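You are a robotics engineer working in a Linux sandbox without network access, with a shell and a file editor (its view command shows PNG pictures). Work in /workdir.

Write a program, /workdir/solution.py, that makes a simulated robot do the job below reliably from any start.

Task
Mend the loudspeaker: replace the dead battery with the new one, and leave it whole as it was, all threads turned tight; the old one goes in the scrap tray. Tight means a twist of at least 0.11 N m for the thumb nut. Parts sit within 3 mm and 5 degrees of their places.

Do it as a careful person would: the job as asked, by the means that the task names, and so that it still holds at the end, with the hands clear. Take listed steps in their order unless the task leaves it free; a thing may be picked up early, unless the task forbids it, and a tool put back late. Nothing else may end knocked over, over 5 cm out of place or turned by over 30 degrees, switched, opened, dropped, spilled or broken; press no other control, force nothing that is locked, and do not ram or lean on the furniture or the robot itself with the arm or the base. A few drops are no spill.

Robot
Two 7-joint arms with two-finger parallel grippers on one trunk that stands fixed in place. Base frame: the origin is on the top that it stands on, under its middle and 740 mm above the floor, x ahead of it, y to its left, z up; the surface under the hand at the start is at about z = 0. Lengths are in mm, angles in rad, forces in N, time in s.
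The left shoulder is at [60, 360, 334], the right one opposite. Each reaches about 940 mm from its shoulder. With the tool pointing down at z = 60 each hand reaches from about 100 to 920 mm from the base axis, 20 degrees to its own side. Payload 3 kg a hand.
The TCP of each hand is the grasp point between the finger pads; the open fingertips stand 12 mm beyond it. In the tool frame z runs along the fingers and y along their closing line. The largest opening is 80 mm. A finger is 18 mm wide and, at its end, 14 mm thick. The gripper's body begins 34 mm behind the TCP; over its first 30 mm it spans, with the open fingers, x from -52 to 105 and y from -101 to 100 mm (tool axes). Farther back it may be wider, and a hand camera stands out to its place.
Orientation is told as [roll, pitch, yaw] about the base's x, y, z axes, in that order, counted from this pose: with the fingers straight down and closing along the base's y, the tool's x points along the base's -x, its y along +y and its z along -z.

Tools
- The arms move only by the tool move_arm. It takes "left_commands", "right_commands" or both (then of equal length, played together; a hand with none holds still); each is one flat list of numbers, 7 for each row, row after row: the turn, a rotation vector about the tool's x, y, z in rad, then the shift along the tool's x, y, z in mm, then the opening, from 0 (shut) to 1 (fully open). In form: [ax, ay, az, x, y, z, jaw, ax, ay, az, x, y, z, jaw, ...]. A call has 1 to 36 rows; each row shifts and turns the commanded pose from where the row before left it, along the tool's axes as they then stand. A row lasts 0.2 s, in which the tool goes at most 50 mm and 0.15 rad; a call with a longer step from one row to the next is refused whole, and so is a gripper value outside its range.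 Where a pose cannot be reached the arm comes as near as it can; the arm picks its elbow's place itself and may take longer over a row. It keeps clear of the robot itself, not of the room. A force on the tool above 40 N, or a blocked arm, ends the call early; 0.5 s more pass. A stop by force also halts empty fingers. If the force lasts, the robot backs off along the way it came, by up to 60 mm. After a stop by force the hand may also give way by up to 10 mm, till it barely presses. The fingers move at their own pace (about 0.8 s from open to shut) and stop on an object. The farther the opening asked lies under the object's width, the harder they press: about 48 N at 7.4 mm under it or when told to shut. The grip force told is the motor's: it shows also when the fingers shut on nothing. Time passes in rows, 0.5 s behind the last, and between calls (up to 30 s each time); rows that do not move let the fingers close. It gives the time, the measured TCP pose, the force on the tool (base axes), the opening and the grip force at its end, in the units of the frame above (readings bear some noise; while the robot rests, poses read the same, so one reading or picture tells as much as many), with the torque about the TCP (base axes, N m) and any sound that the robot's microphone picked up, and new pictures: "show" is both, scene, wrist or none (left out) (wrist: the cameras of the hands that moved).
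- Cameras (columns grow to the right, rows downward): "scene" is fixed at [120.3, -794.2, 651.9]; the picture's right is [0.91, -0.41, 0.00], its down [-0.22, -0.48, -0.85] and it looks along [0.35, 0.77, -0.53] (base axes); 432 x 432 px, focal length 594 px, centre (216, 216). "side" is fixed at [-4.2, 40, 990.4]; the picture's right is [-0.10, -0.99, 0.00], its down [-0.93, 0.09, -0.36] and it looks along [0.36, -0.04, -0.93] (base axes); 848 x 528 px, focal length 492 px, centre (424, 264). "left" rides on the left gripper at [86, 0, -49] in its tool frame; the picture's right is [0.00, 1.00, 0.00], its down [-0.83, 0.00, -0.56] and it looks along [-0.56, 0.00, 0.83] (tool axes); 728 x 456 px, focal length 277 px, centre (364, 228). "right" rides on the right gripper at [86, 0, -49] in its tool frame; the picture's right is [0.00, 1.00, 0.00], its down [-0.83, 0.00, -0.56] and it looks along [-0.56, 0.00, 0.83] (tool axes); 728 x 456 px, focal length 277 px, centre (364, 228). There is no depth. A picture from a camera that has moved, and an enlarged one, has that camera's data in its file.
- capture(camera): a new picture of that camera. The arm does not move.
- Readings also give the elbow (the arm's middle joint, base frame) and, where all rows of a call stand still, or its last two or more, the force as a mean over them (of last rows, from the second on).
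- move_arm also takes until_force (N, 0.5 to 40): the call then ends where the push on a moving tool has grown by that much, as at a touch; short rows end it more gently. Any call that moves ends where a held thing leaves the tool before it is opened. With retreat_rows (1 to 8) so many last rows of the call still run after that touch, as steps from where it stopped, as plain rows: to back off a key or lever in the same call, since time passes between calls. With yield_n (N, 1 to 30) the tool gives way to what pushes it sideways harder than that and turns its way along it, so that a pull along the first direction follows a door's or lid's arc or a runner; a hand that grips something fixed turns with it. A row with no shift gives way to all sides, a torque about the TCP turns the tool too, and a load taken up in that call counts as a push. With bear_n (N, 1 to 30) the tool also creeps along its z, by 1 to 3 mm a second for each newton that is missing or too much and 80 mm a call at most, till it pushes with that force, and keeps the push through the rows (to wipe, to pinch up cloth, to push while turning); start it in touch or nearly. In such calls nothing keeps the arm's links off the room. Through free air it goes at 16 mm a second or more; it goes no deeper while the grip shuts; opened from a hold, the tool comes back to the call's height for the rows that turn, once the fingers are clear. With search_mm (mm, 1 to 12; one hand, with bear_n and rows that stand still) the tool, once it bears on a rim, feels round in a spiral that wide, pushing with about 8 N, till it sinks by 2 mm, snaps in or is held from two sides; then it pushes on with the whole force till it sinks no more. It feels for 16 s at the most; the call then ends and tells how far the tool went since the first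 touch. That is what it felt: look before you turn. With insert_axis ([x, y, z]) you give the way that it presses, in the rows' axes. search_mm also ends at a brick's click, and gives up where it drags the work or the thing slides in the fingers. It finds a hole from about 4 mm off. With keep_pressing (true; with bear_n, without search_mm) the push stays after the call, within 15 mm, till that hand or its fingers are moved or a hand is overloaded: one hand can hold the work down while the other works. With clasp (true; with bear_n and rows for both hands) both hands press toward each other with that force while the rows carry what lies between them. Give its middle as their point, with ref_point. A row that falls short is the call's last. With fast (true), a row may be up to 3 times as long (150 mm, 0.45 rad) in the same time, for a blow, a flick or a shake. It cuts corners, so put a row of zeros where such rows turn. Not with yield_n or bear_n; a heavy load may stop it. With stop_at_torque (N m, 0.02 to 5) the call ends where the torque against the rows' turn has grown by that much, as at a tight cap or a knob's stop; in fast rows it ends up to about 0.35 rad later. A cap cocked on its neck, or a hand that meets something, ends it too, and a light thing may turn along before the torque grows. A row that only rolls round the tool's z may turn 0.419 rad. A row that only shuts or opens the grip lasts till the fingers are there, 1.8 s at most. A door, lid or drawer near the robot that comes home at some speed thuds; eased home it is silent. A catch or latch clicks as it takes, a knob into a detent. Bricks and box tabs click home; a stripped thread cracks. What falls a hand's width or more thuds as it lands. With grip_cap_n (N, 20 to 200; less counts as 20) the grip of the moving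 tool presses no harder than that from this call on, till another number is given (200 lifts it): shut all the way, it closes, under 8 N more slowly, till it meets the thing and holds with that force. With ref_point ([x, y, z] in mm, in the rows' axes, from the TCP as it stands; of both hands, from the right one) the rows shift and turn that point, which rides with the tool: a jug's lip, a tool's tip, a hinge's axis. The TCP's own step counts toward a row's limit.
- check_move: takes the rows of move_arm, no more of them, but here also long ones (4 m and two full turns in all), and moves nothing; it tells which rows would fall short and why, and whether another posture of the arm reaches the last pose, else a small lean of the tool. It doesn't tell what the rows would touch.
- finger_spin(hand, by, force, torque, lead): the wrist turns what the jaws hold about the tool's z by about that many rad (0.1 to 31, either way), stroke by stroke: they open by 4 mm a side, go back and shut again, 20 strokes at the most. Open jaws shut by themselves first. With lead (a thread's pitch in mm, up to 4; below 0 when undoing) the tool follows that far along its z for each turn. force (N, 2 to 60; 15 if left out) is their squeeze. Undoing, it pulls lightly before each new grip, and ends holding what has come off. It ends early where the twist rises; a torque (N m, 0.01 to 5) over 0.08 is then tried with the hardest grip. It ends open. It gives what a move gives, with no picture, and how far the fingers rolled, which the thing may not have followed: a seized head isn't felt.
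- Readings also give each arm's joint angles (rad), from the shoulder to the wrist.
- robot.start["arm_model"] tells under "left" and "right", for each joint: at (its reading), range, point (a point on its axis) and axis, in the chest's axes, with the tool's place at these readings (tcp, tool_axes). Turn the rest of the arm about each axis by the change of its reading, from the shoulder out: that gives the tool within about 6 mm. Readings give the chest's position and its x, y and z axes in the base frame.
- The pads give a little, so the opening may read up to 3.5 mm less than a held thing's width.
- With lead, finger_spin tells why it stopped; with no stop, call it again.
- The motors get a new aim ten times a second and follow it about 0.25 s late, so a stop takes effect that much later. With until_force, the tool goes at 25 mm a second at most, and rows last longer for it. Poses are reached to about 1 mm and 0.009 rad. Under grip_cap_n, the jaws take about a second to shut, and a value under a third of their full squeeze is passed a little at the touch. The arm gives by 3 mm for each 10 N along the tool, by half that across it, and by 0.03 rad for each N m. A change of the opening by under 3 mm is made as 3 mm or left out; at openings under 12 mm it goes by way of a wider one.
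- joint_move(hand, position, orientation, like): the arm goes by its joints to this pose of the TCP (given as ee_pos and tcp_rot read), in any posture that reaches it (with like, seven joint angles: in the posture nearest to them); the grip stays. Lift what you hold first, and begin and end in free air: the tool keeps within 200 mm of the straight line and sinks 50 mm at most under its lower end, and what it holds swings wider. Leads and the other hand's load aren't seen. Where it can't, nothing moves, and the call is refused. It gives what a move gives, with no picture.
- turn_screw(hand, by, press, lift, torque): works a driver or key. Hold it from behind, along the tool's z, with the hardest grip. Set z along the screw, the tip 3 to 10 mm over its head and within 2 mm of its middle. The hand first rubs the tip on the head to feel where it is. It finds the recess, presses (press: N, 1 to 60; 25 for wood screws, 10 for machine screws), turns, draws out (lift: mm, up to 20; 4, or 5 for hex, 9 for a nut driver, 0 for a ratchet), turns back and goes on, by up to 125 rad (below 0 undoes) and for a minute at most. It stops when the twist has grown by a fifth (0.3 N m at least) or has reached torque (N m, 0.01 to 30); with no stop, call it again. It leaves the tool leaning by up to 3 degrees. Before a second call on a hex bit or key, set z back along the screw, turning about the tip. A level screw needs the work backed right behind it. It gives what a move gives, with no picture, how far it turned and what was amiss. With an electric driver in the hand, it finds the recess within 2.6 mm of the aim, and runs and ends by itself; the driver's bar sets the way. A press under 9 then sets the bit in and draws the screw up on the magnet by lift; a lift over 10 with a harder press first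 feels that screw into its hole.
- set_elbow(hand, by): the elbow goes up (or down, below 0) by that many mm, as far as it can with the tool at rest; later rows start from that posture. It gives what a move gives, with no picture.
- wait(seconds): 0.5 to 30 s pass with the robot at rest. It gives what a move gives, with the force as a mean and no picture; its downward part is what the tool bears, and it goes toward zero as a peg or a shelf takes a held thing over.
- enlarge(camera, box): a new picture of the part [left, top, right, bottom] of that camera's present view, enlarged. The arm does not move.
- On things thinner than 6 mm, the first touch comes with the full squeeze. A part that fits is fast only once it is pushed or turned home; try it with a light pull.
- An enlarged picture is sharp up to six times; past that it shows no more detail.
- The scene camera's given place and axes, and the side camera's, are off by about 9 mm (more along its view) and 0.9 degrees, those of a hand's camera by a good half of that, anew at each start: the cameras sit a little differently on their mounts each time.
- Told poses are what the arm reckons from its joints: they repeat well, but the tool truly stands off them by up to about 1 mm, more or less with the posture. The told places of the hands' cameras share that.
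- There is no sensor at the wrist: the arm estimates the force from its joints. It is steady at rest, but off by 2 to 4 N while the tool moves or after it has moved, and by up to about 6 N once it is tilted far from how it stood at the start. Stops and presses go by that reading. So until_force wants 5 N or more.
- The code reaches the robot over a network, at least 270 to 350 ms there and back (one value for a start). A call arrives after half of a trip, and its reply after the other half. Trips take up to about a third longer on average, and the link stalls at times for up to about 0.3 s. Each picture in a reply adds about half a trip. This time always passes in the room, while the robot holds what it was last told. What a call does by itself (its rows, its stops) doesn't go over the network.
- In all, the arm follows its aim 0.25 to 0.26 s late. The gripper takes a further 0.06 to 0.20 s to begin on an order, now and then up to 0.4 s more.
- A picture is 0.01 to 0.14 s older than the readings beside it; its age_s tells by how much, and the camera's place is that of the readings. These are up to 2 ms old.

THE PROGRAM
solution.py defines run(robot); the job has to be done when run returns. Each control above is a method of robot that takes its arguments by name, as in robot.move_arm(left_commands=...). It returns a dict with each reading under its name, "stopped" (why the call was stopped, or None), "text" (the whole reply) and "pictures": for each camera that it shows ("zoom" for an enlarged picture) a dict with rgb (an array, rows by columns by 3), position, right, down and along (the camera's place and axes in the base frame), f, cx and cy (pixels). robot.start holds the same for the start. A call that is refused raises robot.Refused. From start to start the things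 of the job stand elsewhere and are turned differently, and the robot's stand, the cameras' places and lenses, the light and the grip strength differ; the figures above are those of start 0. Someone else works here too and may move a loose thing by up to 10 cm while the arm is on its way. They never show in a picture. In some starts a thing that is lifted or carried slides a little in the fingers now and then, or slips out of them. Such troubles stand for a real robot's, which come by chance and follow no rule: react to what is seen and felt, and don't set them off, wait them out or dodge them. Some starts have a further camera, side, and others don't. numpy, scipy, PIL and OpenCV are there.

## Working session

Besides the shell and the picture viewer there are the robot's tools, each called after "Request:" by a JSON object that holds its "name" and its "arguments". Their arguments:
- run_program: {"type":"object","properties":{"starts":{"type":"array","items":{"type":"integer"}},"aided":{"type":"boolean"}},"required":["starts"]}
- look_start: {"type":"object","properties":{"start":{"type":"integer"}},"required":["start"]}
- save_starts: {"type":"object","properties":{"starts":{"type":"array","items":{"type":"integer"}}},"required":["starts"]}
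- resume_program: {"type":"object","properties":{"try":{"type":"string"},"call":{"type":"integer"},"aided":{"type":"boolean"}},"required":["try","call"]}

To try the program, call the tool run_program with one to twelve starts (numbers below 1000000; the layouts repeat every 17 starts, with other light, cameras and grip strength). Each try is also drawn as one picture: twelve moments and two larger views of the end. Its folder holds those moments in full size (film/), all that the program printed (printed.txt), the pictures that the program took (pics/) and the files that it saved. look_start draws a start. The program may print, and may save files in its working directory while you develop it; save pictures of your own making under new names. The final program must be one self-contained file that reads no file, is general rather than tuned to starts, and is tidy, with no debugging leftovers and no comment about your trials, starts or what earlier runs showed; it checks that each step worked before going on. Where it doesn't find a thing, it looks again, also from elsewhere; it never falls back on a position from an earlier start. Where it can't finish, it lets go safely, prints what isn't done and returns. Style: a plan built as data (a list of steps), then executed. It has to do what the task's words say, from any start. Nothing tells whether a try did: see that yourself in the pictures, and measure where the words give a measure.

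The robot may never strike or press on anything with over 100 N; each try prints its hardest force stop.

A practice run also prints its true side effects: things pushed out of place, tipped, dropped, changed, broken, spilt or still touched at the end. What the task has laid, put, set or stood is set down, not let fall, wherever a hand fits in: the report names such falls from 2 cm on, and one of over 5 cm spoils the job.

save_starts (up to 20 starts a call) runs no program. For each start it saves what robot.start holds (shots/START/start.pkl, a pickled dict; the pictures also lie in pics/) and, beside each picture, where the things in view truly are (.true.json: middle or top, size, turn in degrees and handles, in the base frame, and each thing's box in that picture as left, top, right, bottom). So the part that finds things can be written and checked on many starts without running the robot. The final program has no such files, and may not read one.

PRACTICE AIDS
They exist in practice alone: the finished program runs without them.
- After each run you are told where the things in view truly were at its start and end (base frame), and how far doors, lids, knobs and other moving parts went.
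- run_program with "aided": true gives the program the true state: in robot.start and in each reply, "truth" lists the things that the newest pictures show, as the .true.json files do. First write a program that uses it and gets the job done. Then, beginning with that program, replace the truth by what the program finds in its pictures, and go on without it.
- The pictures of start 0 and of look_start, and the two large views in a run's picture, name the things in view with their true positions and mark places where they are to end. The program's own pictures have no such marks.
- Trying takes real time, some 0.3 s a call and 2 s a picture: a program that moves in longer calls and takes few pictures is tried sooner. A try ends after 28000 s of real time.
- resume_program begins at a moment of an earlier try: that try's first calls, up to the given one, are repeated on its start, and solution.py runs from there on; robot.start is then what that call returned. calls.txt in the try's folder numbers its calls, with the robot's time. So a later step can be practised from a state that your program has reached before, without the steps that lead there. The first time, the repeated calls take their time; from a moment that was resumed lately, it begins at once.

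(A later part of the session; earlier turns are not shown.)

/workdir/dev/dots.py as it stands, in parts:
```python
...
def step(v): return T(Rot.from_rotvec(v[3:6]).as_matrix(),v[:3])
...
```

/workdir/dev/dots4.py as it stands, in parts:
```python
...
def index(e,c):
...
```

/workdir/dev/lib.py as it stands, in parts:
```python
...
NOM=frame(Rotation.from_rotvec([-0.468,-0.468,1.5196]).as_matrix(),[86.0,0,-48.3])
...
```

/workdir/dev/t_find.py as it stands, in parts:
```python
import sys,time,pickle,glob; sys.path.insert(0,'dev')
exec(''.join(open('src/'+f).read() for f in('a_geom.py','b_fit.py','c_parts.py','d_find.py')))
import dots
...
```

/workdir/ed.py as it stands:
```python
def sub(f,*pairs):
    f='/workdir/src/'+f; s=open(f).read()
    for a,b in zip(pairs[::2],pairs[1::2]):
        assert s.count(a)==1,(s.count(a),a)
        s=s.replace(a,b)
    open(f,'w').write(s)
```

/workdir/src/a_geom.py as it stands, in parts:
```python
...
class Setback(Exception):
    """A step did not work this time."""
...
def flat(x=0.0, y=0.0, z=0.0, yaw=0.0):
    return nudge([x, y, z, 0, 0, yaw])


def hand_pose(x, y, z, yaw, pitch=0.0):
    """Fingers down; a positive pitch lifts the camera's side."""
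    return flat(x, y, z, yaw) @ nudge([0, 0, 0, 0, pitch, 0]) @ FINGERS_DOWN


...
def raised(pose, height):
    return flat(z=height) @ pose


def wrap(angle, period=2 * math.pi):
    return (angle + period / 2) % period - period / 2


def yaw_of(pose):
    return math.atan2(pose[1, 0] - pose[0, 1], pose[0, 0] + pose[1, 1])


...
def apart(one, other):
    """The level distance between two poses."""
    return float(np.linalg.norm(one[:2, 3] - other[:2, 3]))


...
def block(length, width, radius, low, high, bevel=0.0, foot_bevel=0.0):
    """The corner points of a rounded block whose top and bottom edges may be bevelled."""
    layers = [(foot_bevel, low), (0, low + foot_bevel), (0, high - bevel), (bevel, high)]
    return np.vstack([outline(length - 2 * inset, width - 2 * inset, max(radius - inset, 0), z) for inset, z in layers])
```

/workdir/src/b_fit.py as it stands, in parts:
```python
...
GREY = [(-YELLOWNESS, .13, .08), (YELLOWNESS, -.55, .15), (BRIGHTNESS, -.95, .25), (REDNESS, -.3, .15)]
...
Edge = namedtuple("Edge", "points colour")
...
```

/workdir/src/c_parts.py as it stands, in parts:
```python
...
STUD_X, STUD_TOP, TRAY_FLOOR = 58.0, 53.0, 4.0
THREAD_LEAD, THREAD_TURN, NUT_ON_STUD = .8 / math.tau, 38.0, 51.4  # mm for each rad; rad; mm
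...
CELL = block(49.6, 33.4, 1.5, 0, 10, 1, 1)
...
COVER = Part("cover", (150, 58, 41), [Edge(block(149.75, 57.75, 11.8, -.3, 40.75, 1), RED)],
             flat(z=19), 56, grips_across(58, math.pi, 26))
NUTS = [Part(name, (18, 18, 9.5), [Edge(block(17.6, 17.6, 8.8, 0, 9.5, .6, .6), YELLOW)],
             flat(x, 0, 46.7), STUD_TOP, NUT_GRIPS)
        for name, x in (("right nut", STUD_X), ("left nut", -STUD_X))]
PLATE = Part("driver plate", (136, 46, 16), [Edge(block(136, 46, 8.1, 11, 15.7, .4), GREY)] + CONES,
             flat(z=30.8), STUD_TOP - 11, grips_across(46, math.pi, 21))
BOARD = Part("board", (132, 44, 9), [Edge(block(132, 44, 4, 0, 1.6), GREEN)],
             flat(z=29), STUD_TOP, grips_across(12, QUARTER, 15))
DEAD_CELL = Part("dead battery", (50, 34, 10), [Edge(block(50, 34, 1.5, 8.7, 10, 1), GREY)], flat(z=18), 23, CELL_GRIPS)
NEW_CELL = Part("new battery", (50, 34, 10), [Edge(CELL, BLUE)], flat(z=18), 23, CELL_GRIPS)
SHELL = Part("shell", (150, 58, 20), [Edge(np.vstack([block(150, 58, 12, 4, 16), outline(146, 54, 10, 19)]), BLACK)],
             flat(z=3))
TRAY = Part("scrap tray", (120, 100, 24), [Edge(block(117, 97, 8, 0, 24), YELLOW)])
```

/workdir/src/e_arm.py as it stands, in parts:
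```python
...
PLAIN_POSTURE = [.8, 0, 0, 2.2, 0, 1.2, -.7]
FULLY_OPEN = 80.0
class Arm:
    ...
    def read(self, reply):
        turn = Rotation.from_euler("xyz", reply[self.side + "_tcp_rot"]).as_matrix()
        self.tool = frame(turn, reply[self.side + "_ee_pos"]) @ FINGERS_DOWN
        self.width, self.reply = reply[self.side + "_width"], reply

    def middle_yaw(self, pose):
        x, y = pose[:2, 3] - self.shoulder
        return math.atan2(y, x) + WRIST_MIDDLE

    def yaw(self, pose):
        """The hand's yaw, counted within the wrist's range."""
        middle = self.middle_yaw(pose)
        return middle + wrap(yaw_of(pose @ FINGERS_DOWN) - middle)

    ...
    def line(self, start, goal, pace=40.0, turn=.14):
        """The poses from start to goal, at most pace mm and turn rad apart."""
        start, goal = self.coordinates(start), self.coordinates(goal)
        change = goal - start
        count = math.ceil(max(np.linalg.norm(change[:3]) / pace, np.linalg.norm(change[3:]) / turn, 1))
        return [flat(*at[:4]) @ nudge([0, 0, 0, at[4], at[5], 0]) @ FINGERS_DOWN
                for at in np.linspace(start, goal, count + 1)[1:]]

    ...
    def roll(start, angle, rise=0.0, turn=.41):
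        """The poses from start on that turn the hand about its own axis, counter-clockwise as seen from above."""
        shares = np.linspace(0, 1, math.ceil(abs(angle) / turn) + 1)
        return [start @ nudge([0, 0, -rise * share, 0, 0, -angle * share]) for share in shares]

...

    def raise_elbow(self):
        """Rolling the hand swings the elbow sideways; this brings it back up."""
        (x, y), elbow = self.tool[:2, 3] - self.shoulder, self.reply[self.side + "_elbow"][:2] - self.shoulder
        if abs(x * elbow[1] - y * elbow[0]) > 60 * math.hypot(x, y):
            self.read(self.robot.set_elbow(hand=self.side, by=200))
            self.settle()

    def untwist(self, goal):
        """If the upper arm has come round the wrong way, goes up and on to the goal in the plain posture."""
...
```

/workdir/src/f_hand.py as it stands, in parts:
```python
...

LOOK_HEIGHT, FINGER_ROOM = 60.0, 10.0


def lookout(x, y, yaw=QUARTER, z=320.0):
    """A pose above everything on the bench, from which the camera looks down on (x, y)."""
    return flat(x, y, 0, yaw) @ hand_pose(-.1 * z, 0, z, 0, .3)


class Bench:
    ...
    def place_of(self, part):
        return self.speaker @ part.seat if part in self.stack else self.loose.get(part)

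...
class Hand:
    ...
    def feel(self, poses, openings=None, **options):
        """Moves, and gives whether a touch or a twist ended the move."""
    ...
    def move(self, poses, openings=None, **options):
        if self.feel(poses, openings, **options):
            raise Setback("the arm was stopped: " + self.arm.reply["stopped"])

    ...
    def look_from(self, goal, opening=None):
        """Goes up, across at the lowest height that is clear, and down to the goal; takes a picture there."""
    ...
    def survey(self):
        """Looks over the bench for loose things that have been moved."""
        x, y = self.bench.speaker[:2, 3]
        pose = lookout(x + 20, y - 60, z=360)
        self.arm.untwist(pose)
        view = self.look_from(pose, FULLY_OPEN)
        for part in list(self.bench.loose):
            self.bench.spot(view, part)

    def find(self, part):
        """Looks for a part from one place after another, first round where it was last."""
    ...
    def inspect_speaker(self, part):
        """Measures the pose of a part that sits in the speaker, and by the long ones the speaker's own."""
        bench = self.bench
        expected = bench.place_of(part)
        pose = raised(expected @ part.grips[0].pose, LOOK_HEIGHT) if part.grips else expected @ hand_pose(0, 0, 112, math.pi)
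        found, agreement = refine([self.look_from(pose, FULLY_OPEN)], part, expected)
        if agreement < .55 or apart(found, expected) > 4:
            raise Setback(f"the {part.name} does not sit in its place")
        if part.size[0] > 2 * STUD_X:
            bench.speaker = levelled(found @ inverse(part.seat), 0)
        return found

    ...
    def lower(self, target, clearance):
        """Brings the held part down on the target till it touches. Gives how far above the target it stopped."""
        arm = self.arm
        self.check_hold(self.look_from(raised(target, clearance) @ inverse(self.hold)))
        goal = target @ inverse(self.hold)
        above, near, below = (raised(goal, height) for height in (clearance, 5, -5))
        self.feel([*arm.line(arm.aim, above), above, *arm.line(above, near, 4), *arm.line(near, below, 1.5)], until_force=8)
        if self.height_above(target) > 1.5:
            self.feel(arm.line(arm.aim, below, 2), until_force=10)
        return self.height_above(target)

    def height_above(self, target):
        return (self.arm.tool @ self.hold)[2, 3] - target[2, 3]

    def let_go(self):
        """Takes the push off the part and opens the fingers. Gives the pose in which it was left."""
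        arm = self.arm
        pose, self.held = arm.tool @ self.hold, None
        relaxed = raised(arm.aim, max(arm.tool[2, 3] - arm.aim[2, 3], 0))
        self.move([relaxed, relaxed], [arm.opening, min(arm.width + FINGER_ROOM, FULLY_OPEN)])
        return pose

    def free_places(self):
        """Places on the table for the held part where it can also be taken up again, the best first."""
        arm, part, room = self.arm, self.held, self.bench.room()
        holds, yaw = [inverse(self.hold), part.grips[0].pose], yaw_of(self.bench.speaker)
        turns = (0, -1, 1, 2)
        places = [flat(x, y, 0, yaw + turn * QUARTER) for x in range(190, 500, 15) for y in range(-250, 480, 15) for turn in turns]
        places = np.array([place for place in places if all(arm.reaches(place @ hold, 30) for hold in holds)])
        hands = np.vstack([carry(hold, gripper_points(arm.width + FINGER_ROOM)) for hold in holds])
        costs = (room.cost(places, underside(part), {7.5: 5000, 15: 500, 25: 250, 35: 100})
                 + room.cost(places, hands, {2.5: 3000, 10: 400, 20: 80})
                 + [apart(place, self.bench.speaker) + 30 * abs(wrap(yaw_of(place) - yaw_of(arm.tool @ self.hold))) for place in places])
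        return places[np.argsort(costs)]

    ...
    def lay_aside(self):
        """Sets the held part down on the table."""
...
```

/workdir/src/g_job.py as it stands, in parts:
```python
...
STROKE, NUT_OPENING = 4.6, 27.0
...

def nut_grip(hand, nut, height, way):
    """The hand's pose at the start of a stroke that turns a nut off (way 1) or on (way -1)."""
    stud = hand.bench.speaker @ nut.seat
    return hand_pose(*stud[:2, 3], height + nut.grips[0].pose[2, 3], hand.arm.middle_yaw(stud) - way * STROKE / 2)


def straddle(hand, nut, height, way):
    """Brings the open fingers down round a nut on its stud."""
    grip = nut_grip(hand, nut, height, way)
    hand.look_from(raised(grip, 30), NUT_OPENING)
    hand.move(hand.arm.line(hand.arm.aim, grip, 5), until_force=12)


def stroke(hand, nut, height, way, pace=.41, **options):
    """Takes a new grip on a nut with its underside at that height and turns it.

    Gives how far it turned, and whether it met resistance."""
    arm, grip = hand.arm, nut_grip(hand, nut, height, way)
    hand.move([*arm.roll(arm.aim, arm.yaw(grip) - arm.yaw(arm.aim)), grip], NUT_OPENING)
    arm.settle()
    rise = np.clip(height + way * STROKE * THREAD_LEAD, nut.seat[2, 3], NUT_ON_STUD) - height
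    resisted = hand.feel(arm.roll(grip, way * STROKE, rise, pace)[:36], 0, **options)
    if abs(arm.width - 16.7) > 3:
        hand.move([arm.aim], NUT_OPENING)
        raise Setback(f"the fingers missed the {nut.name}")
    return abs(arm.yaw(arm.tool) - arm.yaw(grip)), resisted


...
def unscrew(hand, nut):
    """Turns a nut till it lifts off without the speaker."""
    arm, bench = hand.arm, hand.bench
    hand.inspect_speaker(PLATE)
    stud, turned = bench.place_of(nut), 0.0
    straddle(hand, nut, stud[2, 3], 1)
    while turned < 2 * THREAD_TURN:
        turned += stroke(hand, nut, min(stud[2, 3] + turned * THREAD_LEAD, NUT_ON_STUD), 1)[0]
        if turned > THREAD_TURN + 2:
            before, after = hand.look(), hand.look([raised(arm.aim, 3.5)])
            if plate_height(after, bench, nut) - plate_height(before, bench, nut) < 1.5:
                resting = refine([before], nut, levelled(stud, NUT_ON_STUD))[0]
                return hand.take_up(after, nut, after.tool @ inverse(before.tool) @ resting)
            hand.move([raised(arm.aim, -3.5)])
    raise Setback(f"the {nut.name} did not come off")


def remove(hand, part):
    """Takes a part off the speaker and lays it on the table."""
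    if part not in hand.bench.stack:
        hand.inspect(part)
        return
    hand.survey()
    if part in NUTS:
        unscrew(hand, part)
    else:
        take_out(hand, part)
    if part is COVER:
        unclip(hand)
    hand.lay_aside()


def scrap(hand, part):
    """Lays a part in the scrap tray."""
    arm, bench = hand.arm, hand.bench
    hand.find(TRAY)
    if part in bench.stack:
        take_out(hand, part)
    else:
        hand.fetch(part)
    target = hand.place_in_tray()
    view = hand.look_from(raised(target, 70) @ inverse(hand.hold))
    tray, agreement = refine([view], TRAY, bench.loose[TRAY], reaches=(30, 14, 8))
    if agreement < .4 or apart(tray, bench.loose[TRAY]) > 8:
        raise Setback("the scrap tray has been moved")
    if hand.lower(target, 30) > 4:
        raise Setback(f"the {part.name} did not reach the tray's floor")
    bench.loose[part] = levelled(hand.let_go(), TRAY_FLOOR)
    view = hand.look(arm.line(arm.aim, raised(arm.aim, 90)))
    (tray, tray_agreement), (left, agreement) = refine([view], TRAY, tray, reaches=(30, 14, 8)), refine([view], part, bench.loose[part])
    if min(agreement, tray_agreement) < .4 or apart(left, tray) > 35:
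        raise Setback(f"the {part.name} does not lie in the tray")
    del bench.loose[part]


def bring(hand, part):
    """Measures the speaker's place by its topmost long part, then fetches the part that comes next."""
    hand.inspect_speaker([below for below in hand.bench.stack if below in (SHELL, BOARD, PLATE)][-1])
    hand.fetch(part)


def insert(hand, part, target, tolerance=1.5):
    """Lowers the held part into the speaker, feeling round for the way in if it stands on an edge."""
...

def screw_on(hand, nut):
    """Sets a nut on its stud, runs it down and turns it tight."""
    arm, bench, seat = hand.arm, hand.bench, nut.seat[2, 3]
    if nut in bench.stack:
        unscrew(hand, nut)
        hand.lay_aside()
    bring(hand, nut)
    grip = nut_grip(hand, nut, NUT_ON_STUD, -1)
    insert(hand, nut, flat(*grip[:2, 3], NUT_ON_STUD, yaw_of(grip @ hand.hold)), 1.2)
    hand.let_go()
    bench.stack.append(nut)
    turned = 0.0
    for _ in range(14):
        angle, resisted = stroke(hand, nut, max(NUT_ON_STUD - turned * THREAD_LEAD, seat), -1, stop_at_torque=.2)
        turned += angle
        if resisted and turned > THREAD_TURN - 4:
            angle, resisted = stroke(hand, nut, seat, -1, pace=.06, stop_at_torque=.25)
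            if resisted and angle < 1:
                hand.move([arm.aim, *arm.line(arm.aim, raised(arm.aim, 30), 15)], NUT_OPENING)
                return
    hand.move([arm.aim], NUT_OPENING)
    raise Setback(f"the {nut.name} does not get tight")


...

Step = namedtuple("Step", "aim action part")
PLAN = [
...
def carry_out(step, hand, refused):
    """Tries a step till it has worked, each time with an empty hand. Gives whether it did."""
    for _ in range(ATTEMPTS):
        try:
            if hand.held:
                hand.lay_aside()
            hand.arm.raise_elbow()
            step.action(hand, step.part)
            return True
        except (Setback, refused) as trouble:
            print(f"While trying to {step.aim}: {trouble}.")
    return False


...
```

```bash
cd /workdir && cat > /tmp/e2.py <<'E'
import sys; sys.path.insert(0,'/workdir')
from ed import sub
s=open('/workdir/src/e_arm.py').read()
a=s.index('    def raise_elbow'); 
s=s[:a]+'''    def untwist(self):
        """Turning the hand brings the upper arm round little by little. This undoes it, high above the bench."""
        if abs(self.reply[self.side + "_joint angles"][2]) > .5 and self.tool[2, 3] > 250:
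            self.read(self.robot.joint_move(hand=self.side, position=self.reply[self.side + "_ee_pos"],
                                            orientation=self.reply[self.side + "_tcp_rot"], like=PLAIN_POSTURE))
            self.aim = self.tool

    def heard(self, sound):
        return any(line.startswith("heard") and sound in line for line in self.reply["text"].splitlines())


'''
open('/workdir/src/e_arm.py','w').write(s)
sub('c_parts.py','[Edge(block(50, 34, 1.5, 8.7, 10, 1), GREY)]','[Edge(block(50, 34, 1.5, 8.7, 10, 1), GREY), Edge(CELL, GREY)]')
sub('f_hand.py',
'''        pose = lookout(x + 20, y - 60, z=360)
        self.arm.untwist(pose)
        view = self.look_from(pose, FULLY_OPEN)
''','''        try:
            view = self.look_from(lookout(x + 20, y - 60, z=360), None if self.held else FULLY_OPEN)
        finally:
            self.arm.untwist()
''',
'''        """Measures the pose of a part that sits in the speaker, and by the long ones the speaker's own."""
        bench = self.bench
        expected = bench.place_of(part)
        pose = raised(expected @ part.grips[0].pose, LOOK_HEIGHT) if part.grips else expected @ hand_pose(0, 0, 112, math.pi)
''','''        """Measures the pose of a part that sits in the speaker, and by those without play the speaker's own."""
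        bench = self.bench
        expected = bench.place_of(part)
        pose = expected @ (SHELL_LOOKOUT if part is SHELL else raised(part.grips[0].pose, LOOK_HEIGHT))
''',
'if part.size[0] > 2 * STUD_X:','if part in (SHELL, PLATE, COVER):',
'''LOOK_HEIGHT, FINGER_ROOM = 60.0, 10.0
''','''LOOK_HEIGHT, FINGER_ROOM = 60.0, 10.0
SHELL_LOOKOUT = hand_pose(-43, 0, 100, math.pi, .6)  # the camera looks straight down on the shell's middle
''',
'''        self.feel([*arm.line(arm.aim, above), above, *arm.line(above, near, 4), *arm.line(near, below, 1.5)], until_force=8)
        if self.height_above(target) > 1.5:
            self.feel(arm.line(arm.aim, below, 2), until_force=10)
        return self.height_above(target)
''','''        self.feel([*arm.line(arm.aim, above), above, *arm.line(above, near, 4), *arm.line(near, below, 1.5)], until_force=8)
        gap = clearance + 2
        while 1.5 < self.height_above(target) < gap - 1:
            gap = self.height_above(target)
            self.feel(arm.line(arm.aim, below, 2), until_force=11)
        return self.height_above(target)
''',
'''                 + [apart(place, self.bench.speaker) + 30 * abs(wrap(yaw_of(place) - yaw_of(arm.tool @ self.hold))) for place in places])
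''','''                 + [apart(place, self.bench.speaker) + 30 * abs(arm.yaw(hand) - arm.yaw(arm.aim))
                    + 300 * max(abs(arm.yaw(hand) - arm.middle_yaw(hand)) - 1.9, 0)
                    for place, hand in zip(places, places @ holds[0])])
''')
sub('g_job.py',
'''def stroke(hand, nut, height, way, pace=.41, **options):
    """Takes a new grip on a nut with its underside at that height and turns it.

    Gives how far it turned, and whether it met resistance."""
    arm, grip = hand.arm, nut_grip(hand, nut, height, way)
''','''def stroke(hand, nut, height, angle, pace=.41, **options):
    """Takes a new grip on a nut with its underside at that height and turns it by the angle (above 0: off).

    Gives how far it turned, and whether it met resistance."""
    arm, grip = hand.arm, nut_grip(hand, nut, height, angle)
''',
'height + way * STROKE * THREAD_LEAD','height + angle * THREAD_LEAD',
'arm.roll(grip, way * STROKE, rise, pace)[:36]','arm.roll(grip, angle, rise, pace)',
'''def nut_grip(hand, nut, height, way):
    """The hand's pose at the start of a stroke that turns a nut off (way 1) or on (way -1)."""
''','''def nut_grip(hand, nut, height, angle):
    """The hand's pose at the start of a stroke by that angle."""
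''','hand.arm.middle_yaw(stud) - way * STROKE / 2)','hand.arm.middle_yaw(stud) - angle / 2)',
'''def straddle(hand, nut, height, way):
    """Brings the open fingers down round a nut on its stud."""
    grip = nut_grip(hand, nut, height, way)
    hand.look_from(raised(grip, 30), NUT_OPENING)
    hand.move(hand.arm.line(hand.arm.aim, grip, 5), until_force=12)


''','',
'''    straddle(hand, nut, stud[2, 3], 1)
''','''    grip = nut_grip(hand, nut, stud[2, 3], STROKE)
    hand.look_from(raised(grip, 30), NUT_OPENING)
    hand.move(arm.line(arm.aim, grip, 5), until_force=12)
''',
'NUT_ON_STUD), 1)[0]','NUT_ON_STUD), STROKE)[0]',
'''    hand.survey()
    if part in NUTS:''','''    if part in NUTS:''',
'''    hand.inspect_speaker([below for below in hand.bench.stack if below in (SHELL, BOARD, PLATE)][-1])
''','''    hand.inspect_speaker(PLATE if PLATE in hand.bench.stack else SHELL)
''',
'''"""Measures the speaker's place by its topmost long part, then fetches the part that comes next."""''','''"""Measures the speaker's place, then fetches the part that comes next."""''',
'''    hand.find(TRAY)
''','''    if TRAY not in bench.loose:
        hand.find(TRAY)
''',
'''        raise Setback("the scrap tray has been moved")
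''','''        del bench.loose[TRAY]
        raise Setback("the scrap tray has been moved")
''',
'if hand.lower(target, 30) > 4:','if hand.lower(target, 30) > 6:')
s=open('/workdir/src/g_job.py').read()
a=s.index('def screw_on'); b=s.index('Step = namedtuple')
s=s[:a]+'''def tighten(hand, nut):
    """Runs a nut down its stud, then turns it slowly till it has resisted twice. Gives whether it did."""
    turned, resisted_before = 0.0, False
    for _ in range(20):
        height = max(NUT_ON_STUD - turned * THREAD_LEAD, nut.seat[2, 3])
        if turned < THREAD_TURN - 2.5:
            turned += stroke(hand, nut, height, -min(STROKE, THREAD_TURN - 1.5 - turned), stop_at_torque=.3)[0]
            continue
        angle, resisted = stroke(hand, nut, height, -2.6, pace=.075, stop_at_torque=.25)
        turned += angle
        if resisted and resisted_before and angle < .4:
            return True
        resisted_before = resisted
    return False


def screw_on(hand, nut):
    """Sets a nut on its stud and turns it tight."""
    arm, bench = hand.arm, hand.bench
    if nut in bench.stack:
        unscrew(hand, nut)
        hand.lay_aside()
    bring(hand, nut)
    grip = nut_grip(hand, nut, NUT_ON_STUD, -STROKE)
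    insert(hand, nut, flat(*grip[:2, 3], NUT_ON_STUD, yaw_of(grip @ hand.hold)), 1.2)
    hand.let_go()
    bench.stack.append(nut)
    tight = tighten(hand, nut)
    hand.move([arm.aim, *arm.line(arm.aim, raised(arm.aim, 30), 15)], NUT_OPENING)
    if not tight:
        raise Setback(f"the {nut.name} does not get tight")


def push_home(hand):
    """Pushes straight down, harder step by step, till there is a snap. Gives whether it came."""
    arm = hand.arm
    for depth in (6, *[1.5] * 12):
        x, y, push = arm.reply["right_wrist_force"]
        if push > 34:
            break
        hand.feel([flat(.1 * x, .1 * y, -depth) @ arm.aim] * 2)
        if arm.heard("snap"):
            return True
    return False


def clip_on(hand, cover):
    """Sets the cover on the shell and pushes it home."""
    bench = hand.bench
    if cover not in bench.stack:
        bring(hand, cover)
        insert(hand, cover, bench.speaker @ cover.seat, 2.5)
        if not (hand.arm.heard("snap") or push_home(hand)):
            raise Setback("the cover did not snap in")
        hand.let_go()
        bench.stack.append(cover)
    hand.inspect_speaker(cover)


def stand_back(hand, _):
    hand.survey()


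'''+s[b:]
open('/workdir/src/g_job.py','w').write(s)
sub('g_job.py','''            hand.arm.raise_elbow()
''','''            if step.part:
                hand.survey()
''')
E
python /tmp/e2.py && ./build.sh && python - <<'E'
exec(open('/workdir/dev/lib.py').read())
c=SHELL_LOOKOUT@NOM; print(c.round(2))
E
```

```text
1167 solution.py
[[  0.    -1.     0.     0.71]
 [ -1.    -0.    -0.    -0.  ]
 [  0.    -0.    -1.   188.42]
 [  0.     0.     0.     1.  ]]
```

```bash
cd /workdir/src && wc -l *.py && cat a_geom.py c_parts.py e_arm.py
```

```text
   99 a_geom.py
  137 b_fit.py
   53 c_parts.py
  182 d_find.py
  109 e_arm.py
  253 f_hand.py
  280 g_job.py
   54 z_debug.py
 1167 total
"""Replace the loudspeaker's dead battery with the right arm and its hand camera."""
import math
from collections import namedtuple
from dataclasses import dataclass

import cv2
import numpy as np
from scipy import ndimage
from scipy.optimize import least_squares
from scipy.spatial.transform import Rotation

QUARTER = math.pi / 2
FINGERS_DOWN = np.diag([-1.0, 1.0, -1.0, 1.0])


class Setback(Exception):
    """A step did not work this time."""


# ---------------------------------------------------------------- poses (4 x 4, mm)

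def frame(rotation, position):
    result = np.eye(4)
    result[:3, :3], result[:3, 3] = rotation, position
    return result


def nudge(step):
    """The pose that shifts by step[:3] and turns by the rotation vector step[3:]."""
    return frame(cv2.Rodrigues(np.array(step[3:6], float))[0], step[:3])


def step_of(pose):
    """The opposite of nudge."""
    return np.r_[pose[:3, 3], Rotation.from_matrix(pose[:3, :3]).as_rotvec()]


def flat(x=0.0, y=0.0, z=0.0, yaw=0.0):
    return nudge([x, y, z, 0, 0, yaw])


def hand_pose(x, y, z, yaw, pitch=0.0):
    """Fingers down; a positive pitch lifts the camera's side."""
    return flat(x, y, z, yaw) @ nudge([0, 0, 0, 0, pitch, 0]) @ FINGERS_DOWN


def inverse(pose):
    return frame(pose[:3, :3].T, -pose[:3, :3].T @ pose[:3, 3])


def carry(pose, points):
    return points @ pose[:3, :3].T + pose[:3, 3]


def raised(pose, height):
    return flat(z=height) @ pose


def wrap(angle, period=2 * math.pi):
    return (angle + period / 2) % period - period / 2


def yaw_of(pose):
    return math.atan2(pose[1, 0] - pose[0, 1], pose[0, 0] + pose[1, 1])


def tilt_of(pose):
    return math.acos(np.clip(pose[2, 2], -1, 1))


def levelled(pose, z):
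    return flat(pose[0, 3], pose[1, 3], z, yaw_of(pose))


def apart(one, other):
    """The level distance between two poses."""
    return float(np.linalg.norm(one[:2, 3] - other[:2, 3]))


def outline(length, width, radius, z, x=0.0):
    """The corner points of a level rounded rectangle, counter-clockwise."""
    points = []
    for corner, (sx, sy) in enumerate([(1, 1), (-1, 1), (-1, -1), (1, -1)]):
        for angle in np.linspace(0, QUARTER, 9) + corner * QUARTER:
            points.append([x + sx * (length / 2 - radius) + radius * math.cos(angle),
                           sy * (width / 2 - radius) + radius * math.sin(angle), z])
    return np.array(points)


def circle(diameter, z, x=0.0):
    return outline(diameter, diameter, diameter / 2, z, x)


def block(length, width, radius, low, high, bevel=0.0, foot_bevel=0.0):
    """The corner points of a rounded block whose top and bottom edges may be bevelled."""
    layers = [(foot_bevel, low), (0, low + foot_bevel), (0, high - bevel), (bevel, high)]
    return np.vstack([outline(length - 2 * inset, width - 2 * inset, max(radius - inset, 0), z) for inset, z in layers])


# ---------------------------------------------------------------- the parts

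# pose: the hand in the part's frame. width: between the pads. suits: whether the part can be fitted from this grip.
Grip = namedtuple("Grip", "pose width suits")


@dataclass(eq=False)
class Part:
    """Its frame lies in the middle of its underside, x along its length; the speaker's lies on the table."""
    name: str
    size: tuple
    edges: list
    seat: np.ndarray = None  # its place in the speaker's frame
    entry: float = 0.0  # the height of its underside where it first meets the speaker
    grips: tuple = ()


def grips_across(width, yaw, height, shifts=(0,), pitches=(0, .3), suits=True):
    """The ways to grip across one width: the plain ones first, then turned round and leaning."""
    return [Grip(flat(yaw=yaw + flip) @ hand_pose(shift, 0, height, 0, pitch), width, suits and not flip and not pitch)
            for pitch in pitches for flip in (0, math.pi) for shift in shifts]


def body_of(size):
    return block(size[0], size[1], min(size[1] / 5, 10), 0, size[2])


STUD_X, STUD_TOP, TRAY_FLOOR = 58.0, 53.0, 4.0
THREAD_LEAD, THREAD_TURN, NUT_ON_STUD = .8 / math.tau, 38.0, 51.4  # mm for each rad; rad; mm
JIG_SIZES, SPEAKER_SIZE = [(190, 84, 2), (160, 68, 8)], (150, 58, 61)
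CELL = block(49.6, 33.4, 1.5, 0, 10, 1, 1)
CELL_GRIPS = (grips_across(34, math.pi, 17.3, (0, -12, 12), (0, .3, -.3, .6))
              + grips_across(50, QUARTER, 17.3, (0, -7, 7), (0, .3, -.3, .6), suits=False))
NUT_GRIPS = [Grip(hand_pose(0, 0, height, math.pi + turn, pitch), 17.5, not pitch)
             for pitch, height in ((0, 14.3), (.3, 16)) for turn in sorted(np.arange(-5, 7) * math.pi / 6, key=abs)]
CONES = [Edge(np.vstack([circle(41, 15.6, x), circle(40, 16.6, x)]), BLACK) for x in (-26, 26)]

COVER = Part("cover", (150, 58, 41), [Edge(block(149.75, 57.75, 11.8, -.3, 40.75, 1), RED)],
             flat(z=19), 56, grips_across(58, math.pi, 26))
NUTS = [Part(name, (18, 18, 9.5), [Edge(block(17.6, 17.6, 8.8, 0, 9.5, .6, .6), YELLOW)],
             flat(x, 0, 46.7), STUD_TOP, NUT_GRIPS)
        for name, x in (("right nut", STUD_X), ("left nut", -STUD_X))]
PLATE = Part("driver plate", (136, 46, 16), [Edge(block(136, 46, 8.1, 11, 15.7, .4), GREY)] + CONES,
             flat(z=30.8), STUD_TOP - 11, grips_across(46, math.pi, 21))
BOARD = Part("board", (132, 44, 9), [Edge(block(132, 44, 4, 0, 1.6), GREEN)],
             flat(z=29), STUD_TOP, grips_across(12, QUARTER, 15))
DEAD_CELL = Part("dead battery", (50, 34, 10), [Edge(block(50, 34, 1.5, 8.7, 10, 1), GREY), Edge(CELL, GREY)], flat(z=18), 23, CELL_GRIPS)
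NEW_CELL = Part("new battery", (50, 34, 10), [Edge(CELL, BLUE)], flat(z=18), 23, CELL_GRIPS)
SHELL = Part("shell", (150, 58, 20), [Edge(np.vstack([block(150, 58, 12, 4, 16), outline(146, 54, 10, 19)]), BLACK)],
             flat(z=3))
TRAY = Part("scrap tray", (120, 100, 24), [Edge(block(117, 97, 8, 0, 24), YELLOW)])


# ---------------------------------------------------------------- the arms

SHOULDERS = {"left": np.array([60.0, 360.0]), "right": np.array([60.0, -360.0])}
WRIST_LENGTH, WRIST_OFFSET = 207.0, 88.0
WRIST_MIDDLE, WRIST_PLAY = .785, 2.62  # the hand's yaw, counted from the direction in which the arm reaches
PLAIN_POSTURE = [.8, 0, 0, 2.2, 0, 1.2, -.7]
FULLY_OPEN = 80.0


class Arm:
    """One arm. aim is the pose that it has been told to take, tool the one that it reads."""

    def __init__(self, robot, side):
        self.robot, self.side, self.shoulder = robot, side, SHOULDERS[side]
        self.read(robot.start)
        self.aim, self.opening = self.tool, min(self.width, FULLY_OPEN)
        self.least_stretch, self.most_stretch = 200.0, 700.0

    def read(self, reply):
        turn = Rotation.from_euler("xyz", reply[self.side + "_tcp_rot"]).as_matrix()
        self.tool = frame(turn, reply[self.side + "_ee_pos"]) @ FINGERS_DOWN
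        self.width, self.reply = reply[self.side + "_width"], reply

    def middle_yaw(self, pose):
        x, y = pose[:2, 3] - self.shoulder
        return math.atan2(y, x) + WRIST_MIDDLE

    def yaw(self, pose):
        """The hand's yaw, counted within the wrist's range."""
        middle = self.middle_yaw(pose)
        return middle + wrap(yaw_of(pose @ FINGERS_DOWN) - middle)

    def stretch(self, pose):
        """The level distance from the shoulder to the wrist."""
        return math.dist(pose[:2, 3] - WRIST_LENGTH * pose[:2, 2], self.shoulder) - WRIST_OFFSET

    def reaches(self, pose, reserve=0):
        return (self.least_stretch + reserve < self.stretch(pose) < self.most_stretch - reserve
                and abs(self.yaw(pose) - self.middle_yaw(pose)) < WRIST_PLAY)

    def coordinates(self, pose):
        """The hand's position, its yaw, and the lean that is left."""
        yaw = self.yaw(pose)
        return np.r_[pose[:3, 3], yaw, step_of(flat(yaw=-yaw) @ pose @ FINGERS_DOWN)[3:5]]

    def line(self, start, goal, pace=40.0, turn=.14):
        """The poses from start to goal, at most pace mm and turn rad apart."""
        start, goal = self.coordinates(start), self.coordinates(goal)
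        change = goal - start
        count = math.ceil(max(np.linalg.norm(change[:3]) / pace, np.linalg.norm(change[3:]) / turn, 1))
        return [flat(*at[:4]) @ nudge([0, 0, 0, at[4], at[5], 0]) @ FINGERS_DOWN
                for at in np.linspace(start, goal, count + 1)[1:]]

    @staticmethod
    def roll(start, angle, rise=0.0, turn=.41):
        """The poses from start on that turn the hand about its own axis, counter-clockwise as seen from above."""
        shares = np.linspace(0, 1, math.ceil(abs(angle) / turn) + 1)
        return [start @ nudge([0, 0, -rise * share, 0, 0, -angle * share]) for share in shares]

    def follow(self, poses, openings=None, **options):
        """Moves through the poses, one a row. Gives why it stopped, or None if it went all the way."""
        openings = np.broadcast_to(self.opening if openings is None else openings, len(poses))
        for first in range(0, len(poses), 36):
            batch = poses[first:first + 36]
            steps = [step_of(inverse(start) @ end) for start, end in zip([self.aim, *batch], batch)]
            rows = [[*step[3:], *step[:3], opening / FULLY_OPEN] for step, opening in zip(steps, openings[first:])]
            commands = {self.side + "_commands": np.round(rows, 6).ravel().tolist()}
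            shown = options.get("show", "none") if first + 36 >= len(poses) else "none"
            reply = self.robot.move_arm(**{**options, **commands, "show": shown})
            self.aim, self.opening = batch[-1], rows[-1][-1] * FULLY_OPEN
            self.read(reply)
            self.catch_up(steps[-1][:3], "bear_n" in options)
            if reply["stopped"]:
                return reply["stopped"]
        return None

    def catch_up(self, heading, crept):
        """Brings the aim into line with what the robot has made of its orders."""
        miss, text = step_of(inverse(self.aim) @ self.tool)[:3], self.reply["text"]
        if "row's line" in text and heading @ heading > .01:
            self.aim = self.aim @ flat(*heading * (miss @ heading) / (heading @ heading))
        elif self.reply["stopped"]:
            self.aim = self.tool
        elif crept:
            self.aim = self.aim @ flat(*miss)
        elif "out of reach" in text and np.linalg.norm(miss) > 3:
            stretch, self.aim = self.stretch(self.aim), self.tool
            if stretch < self.least_stretch + 20:
                self.least_stretch += 20
            elif stretch > self.most_stretch - 20:
                self.most_stretch -= 20
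            raise Setback("a pose was out of reach")

    def settle(self):
        """In free air the reading shows the aim, but for some scatter."""
        miss, scatter = step_of(inverse(self.aim) @ self.tool), np.array([.7] * 3 + [.006] * 3)
        self.aim = self.aim @ nudge(miss - np.clip(miss, -scatter, scatter) * [.7, .7, .7, 1, 1, 1])

    def untwist(self):
        """Turning the hand brings the upper arm round little by little. This undoes it, high above the bench."""
        if abs(self.reply[self.side + "_joint angles"][2]) > .5 and self.tool[2, 3] > 250:
            self.read(self.robot.joint_move(hand=self.side, position=self.reply[self.side + "_ee_pos"],
                                            orientation=self.reply[self.side + "_tcp_rot"], like=PLAIN_POSTURE))
            self.aim = self.tool

    def heard(self, sound):
        return any(line.startswith("heard") and sound in line for line in self.reply["text"].splitlines())
```

```bash
cd /workdir/src && cat f_hand.py
```

```text
# ---------------------------------------------------------------- looking, taking and setting down

LOOK_HEIGHT, FINGER_ROOM = 60.0, 10.0
SHELL_LOOKOUT = hand_pose(-43, 0, 100, math.pi, .6)  # the camera looks straight down on the shell's middle


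def lookout(x, y, yaw=QUARTER, z=320.0):
    """A pose above everything on the bench, from which the camera looks down on (x, y)."""
    return flat(x, y, 0, yaw) @ hand_pose(-.1 * z, 0, z, 0, .3)


class Bench:
    """Where everything is, as far as the hand camera has shown it."""

    def __init__(self):
        self.ground = np.full(GROUND.shape[:2], TALLEST, np.float32)
        self.speaker = flat()
        self.stack = [SHELL, DEAD_CELL, BOARD, PLATE, *NUTS, COVER]
        self.loose = {}

    def place_of(self, part):
        return self.speaker @ part.seat if part in self.stack else self.loose.get(part)

    def things(self, without=None):
        """The pose and size of each thing that is not on the map of the ground."""
        return ([(self.speaker, size) for size in JIG_SIZES]
                + [(self.speaker @ flat(x), (8, 8, STUD_TOP)) for x in (-STUD_X, STUD_X)]
                + [(self.place_of(part), part.size) for part in [*self.stack, *self.loose] if part is not without])

    def room(self, without=None, on_ground=True):
        heights = self.ground * on_ground
        for pose, size in self.things(without):
            stamp(heights, pose, size)
        return Room(heights)

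    def spot(self, view, part):
        """Looks for a loose part in a picture and notes its place. Gives whether it was seen."""
        last = self.loose.get(part)
        others = self.room(part, on_ground=last is not None)
        poses = [pose for pose in search(view, part) if others.fits([pose], np.zeros((1, 3)), 5)[0]]
        if not poses:
            return False
        pose = poses[0] if last is None else min(poses, key=lambda pose: apart(pose, last))
        turned = last is not None and abs(wrap(yaw_of(pose) - yaw_of(last))) > QUARTER
        self.loose[part] = pose @ flat(yaw=math.pi * turned)
        return True


class Hand:
    """The right hand with its camera. held is the part in it, hold that part's pose in the tool frame."""

    def __init__(self, robot):
        self.arm, self.bench = Arm(robot, "right"), Bench()
        self.eye = Eye(robot.start["pictures"]["right"], self.arm.tool)
        self.held = self.hold = self.held_width = self.bias = None

    def feel(self, poses, openings=None, **options):
        """Moves, and gives whether a touch or a twist ended the move."""
        reason = self.arm.follow(poses, openings, **options)
        if self.held and self.arm.width < self.held_width - 4:
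            part, self.held = self.held, None
            self.bench.loose[part] = levelled(self.arm.tool @ self.hold, 0)
            raise Setback(f"the {part.name} slipped out of the fingers")
        return bool(reason)

    def move(self, poses, openings=None, **options):
        if self.feel(poses, openings, **options):
            raise Setback("the arm was stopped: " + self.arm.reply["stopped"])

    def look(self, poses=(), openings=None):
        """Moves through the poses and takes a picture."""
        self.move([*poses, poses[-1] if poses else self.arm.aim], openings, show="wrist")
        return View(self.arm.reply["pictures"]["right"], self.arm.tool, self.eye)

    def look_from(self, goal, opening=None):
        """Goes up, across at the lowest height that is clear, and down to the goal; takes a picture there."""
        arm, room = self.arm, self.bench.room()
        opening = arm.opening if opening is None else opening
        points, pace = gripper_points(max(opening, arm.width)), 45
        if self.held:
            points, pace = np.vstack([points, carry(self.hold, underside(self.held, -5))]), 25
        for height in np.arange(max(arm.aim[2, 3], goal[2, 3]), 500, 6):
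            start, end = raised(arm.aim, height - arm.aim[2, 3]), raised(goal, height - goal[2, 3])
            if room.fits(arm.line(start, end, 8), points, 12).all():
                break
        up, onward = arm.line(arm.aim, start, pace / 2), [start, *arm.line(start, end, pace), end, *arm.line(end, goal, pace)]
        view = self.look(up + onward, [arm.opening] * len(up) + [opening] * (len(onward) + 1))
        arm.settle()
        return view

    def survey(self):
        """Looks over the bench for loose things that have been moved."""
        x, y = self.bench.speaker[:2, 3]
        try:
            view = self.look_from(lookout(x + 20, y - 60, z=360), None if self.held else FULLY_OPEN)
        finally:
            self.arm.untwist()
        for part in list(self.bench.loose):
            self.bench.spot(view, part)

    def find(self, part):
        """Looks for a part from one place after another, first round where it was last."""
        x, y = self.bench.loose.get(part, self.bench.speaker)[:2, 3]
        x, y = np.clip(x, 300, 480), np.clip(y, -150, 300)
        for pose in (lookout(x, y), lookout(x, y, 0), lookout(x, y, math.pi), lookout(x + 80, y - 150), lookout(x, y + 150)):
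            if self.bench.spot(self.look_from(pose, FULLY_OPEN), part):
                return
        raise Setback(f"the {part.name} is nowhere to be seen")

    def choose_grip(self, part, to_fit, favourite):
        """The grip on a loose part that leaves the most room; one that suits the speaker if it is to be fitted."""
        room, costs = self.bench.room(part), []
        for number, grip in enumerate(part.grips):
            pose, points = self.bench.loose[part] @ grip.pose, gripper_points(grip.width + FINGER_ROOM)
            costs.append(room.cost([pose], points, {-20: 10, -10: 10, -5: 10, 0: 10, 2.5: 4, 5: 2, 10: .5})[0]
                         + 100 * (not self.arm.reaches(pose)) + 3 * (to_fit and not grip.suits)
                         + .01 * number - (grip is favourite))
        return part.grips[np.argmin(costs)]

    def inspect(self, part, to_fit=False):
        """Finds a loose part and measures its place from close by. Gives the grip to take it with."""
        bench, grip = self.bench, None
        if part not in bench.loose:
            self.find(part)
        for _ in range(6):
            expected, grip = bench.loose[part], self.choose_grip(part, to_fit, grip)
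            view = self.look_from(raised(expected @ grip.pose, LOOK_HEIGHT), FULLY_OPEN)
            pose, agreement = refine([view], part, expected, reaches=(30, 14, 6, 3, 3))
            if agreement < .55:
                self.find(part)
                continue
            turned = part is NEW_CELL and label_side(view, pose) < 0
            bench.loose[part] = pose @ flat(yaw=math.pi * turned)
            if not turned and apart(pose, expected) < 10 and self.choose_grip(part, to_fit, grip) is grip:
                return grip
        raise Setback(f"the {part.name}'s place could not be measured")

    def inspect_speaker(self, part):
        """Measures the pose of a part that sits in the speaker, and by those without play the speaker's own."""
        bench = self.bench
        expected = bench.place_of(part)
        pose = expected @ (SHELL_LOOKOUT if part is SHELL else raised(part.grips[0].pose, LOOK_HEIGHT))
        found, agreement = refine([self.look_from(pose, FULLY_OPEN)], part, expected)
        if agreement < .55 or apart(found, expected) > 4:
            raise Setback(f"the {part.name} does not sit in its place")
        if part in (SHELL, PLATE, COVER):
            bench.speaker = levelled(found @ inverse(part.seat), 0)
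        return found

    def grasp(self, part, pose, grip):
        """Comes down from the looking height and shuts the fingers on a part."""
        arm, goal = self.arm, pose @ grip.pose
        above = raised(goal, LOOK_HEIGHT)
        self.move([arm.aim, *arm.line(arm.aim, above), *arm.line(above, goal, 5)], grip.width + FINGER_ROOM, until_force=12)
        view = self.look([arm.aim], 0)
        pose, agreement = refine([view], part, pose)
        if abs(arm.width + .8 - grip.width) > 3 or agreement < .3:
            self.move([arm.aim], grip.width + FINGER_ROOM)
            raise Setback(f"the fingers missed the {part.name}")
        self.take_up(view, part, pose)

    def take_up(self, view, part, pose):
        """Notes how a part lies in the fingers, and by how much a picture alone would misjudge that."""
        self.held, self.hold, self.held_width = part, inverse(view.tool) @ pose, self.arm.width
        self.bias = inverse(refine([view], part, pose, FREE_SPREAD)[0]) @ pose
        self.bench.loose.pop(part, None)
        self.bench.stack = [other for other in self.bench.stack if other is not part]

    def check_hold(self, view):
        """Measures how the part lies in the fingers now."""
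        expected = view.tool @ self.hold @ inverse(self.bias)
        pose, agreement = refine([view], self.held, expected, FREE_SPREAD, (30, 14, 6, 3, 3))
        if agreement > max(refine([view], self.held, expected, [1e-4] * 6, (3,))[1] + .15, .4):
            self.hold = inverse(view.tool) @ pose @ self.bias

    def lower(self, target, clearance):
        """Brings the held part down on the target till it touches. Gives how far above the target it stopped."""
        arm = self.arm
        self.check_hold(self.look_from(raised(target, clearance) @ inverse(self.hold)))
        goal = target @ inverse(self.hold)
        above, near, below = (raised(goal, height) for height in (clearance, 5, -5))
        self.feel([*arm.line(arm.aim, above), above, *arm.line(above, near, 4), *arm.line(near, below, 1.5)], until_force=8)
        gap = clearance + 2
        while 1.5 < self.height_above(target) < gap - 1:
            gap = self.height_above(target)
            self.feel(arm.line(arm.aim, below, 2), until_force=11)
        return self.height_above(target)

    def height_above(self, target):
        return (self.arm.tool @ self.hold)[2, 3] - target[2, 3]

    def let_go(self):
        """Takes the push off the part and opens the fingers. Gives the pose in which it was left."""
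        arm = self.arm
        pose, self.held = arm.tool @ self.hold, None
        relaxed = raised(arm.aim, max(arm.tool[2, 3] - arm.aim[2, 3], 0))
        self.move([relaxed, relaxed], [arm.opening, min(arm.width + FINGER_ROOM, FULLY_OPEN)])
        return pose

    def free_places(self):
        """Places on the table for the held part where it can also be taken up again, the best first."""
        arm, part, room = self.arm, self.held, self.bench.room()
        holds, yaw = [inverse(self.hold), part.grips[0].pose], yaw_of(self.bench.speaker)
        turns = (0, -1, 1, 2)
        places = [flat(x, y, 0, yaw + turn * QUARTER) for x in range(190, 500, 15) for y in range(-250, 480, 15) for turn in turns]
        places = np.array([place for place in places if all(arm.reaches(place @ hold, 30) for hold in holds)])
        hands = np.vstack([carry(hold, gripper_points(arm.width + FINGER_ROOM)) for hold in holds])
        costs = (room.cost(places, underside(part), {7.5: 5000, 15: 500, 25: 250, 35: 100})
                 + room.cost(places, hands, {2.5: 3000, 10: 400, 20: 80})
                 + [apart(place, self.bench.speaker) + 30 * abs(arm.yaw(hand) - arm.yaw(arm.aim))
                    + 300 * max(abs(arm.yaw(hand) - arm.middle_yaw(hand)) - 1.9, 0)
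                    for place, hand in zip(places, places @ holds[0])])
        return places[np.argsort(costs)]

    def place_in_tray(self):
        """The best place in the scrap tray for the held part; it may lean if the arm needs that."""
        arm, grip, tray = self.arm, inverse(self.hold), self.bench.loose[TRAY]
        options = [(tray @ flat(x, y, TRAY_FLOOR + 25 * math.sin(abs(lean)), turn) @ nudge([0, 0, 0, 0, lean, 0]),
                    math.hypot(x, y) + 200 * abs(lean))
                   for x in (0, -18, 18) for y in (0, -9, 9) for lean in (0, -.3, .3, -.6, .6)
                   for turn in np.arange(12) * math.pi / 6]
        hands = [place @ grip for place, _ in options]
        costs = (self.bench.room(TRAY).cost(hands, gripper_points(arm.width + FINGER_ROOM), {0: 1000, 10: 100, 25: 20})
                 + [fine + 5000 * (not arm.reaches(hand, 10) or hand[2, 0] < -.35) + 5 * abs(arm.yaw(hand) - QUARTER)
                    for hand, (_, fine) in zip(hands, options)])
        return options[np.argmin(costs)][0]

    def lay_aside(self):
        """Sets the held part down on the table."""
        part, places = self.held, self.free_places()
        for _ in range(3):
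            if self.lower(places[0], 55) < 4:
                self.bench.loose[part] = levelled(self.let_go(), 0)
                view = self.look(self.arm.line(self.arm.aim, raised(self.arm.aim, LOOK_HEIGHT)))
                pose, agreement = refine([view], part, self.bench.loose[part])
                if agreement < .5:
                    raise Setback(f"the {part.name} does not lie where it was put")
                self.bench.loose[part] = pose
                return
            places = [place for place in places if apart(place, places[0]) > 130]
        raise Setback(f"no place was free for the {part.name}")

    def fetch(self, part):
        """Takes a loose part in a grip that suits the speaker, by way of a better place if need be."""
        for _ in range(3):
            grip = self.inspect(part, to_fit=True)
            self.grasp(part, self.bench.loose[part], grip)
            if grip.suits:
                return
            self.lay_aside()
        raise Setback(f"the {part.name} could not be gripped the right way")
```

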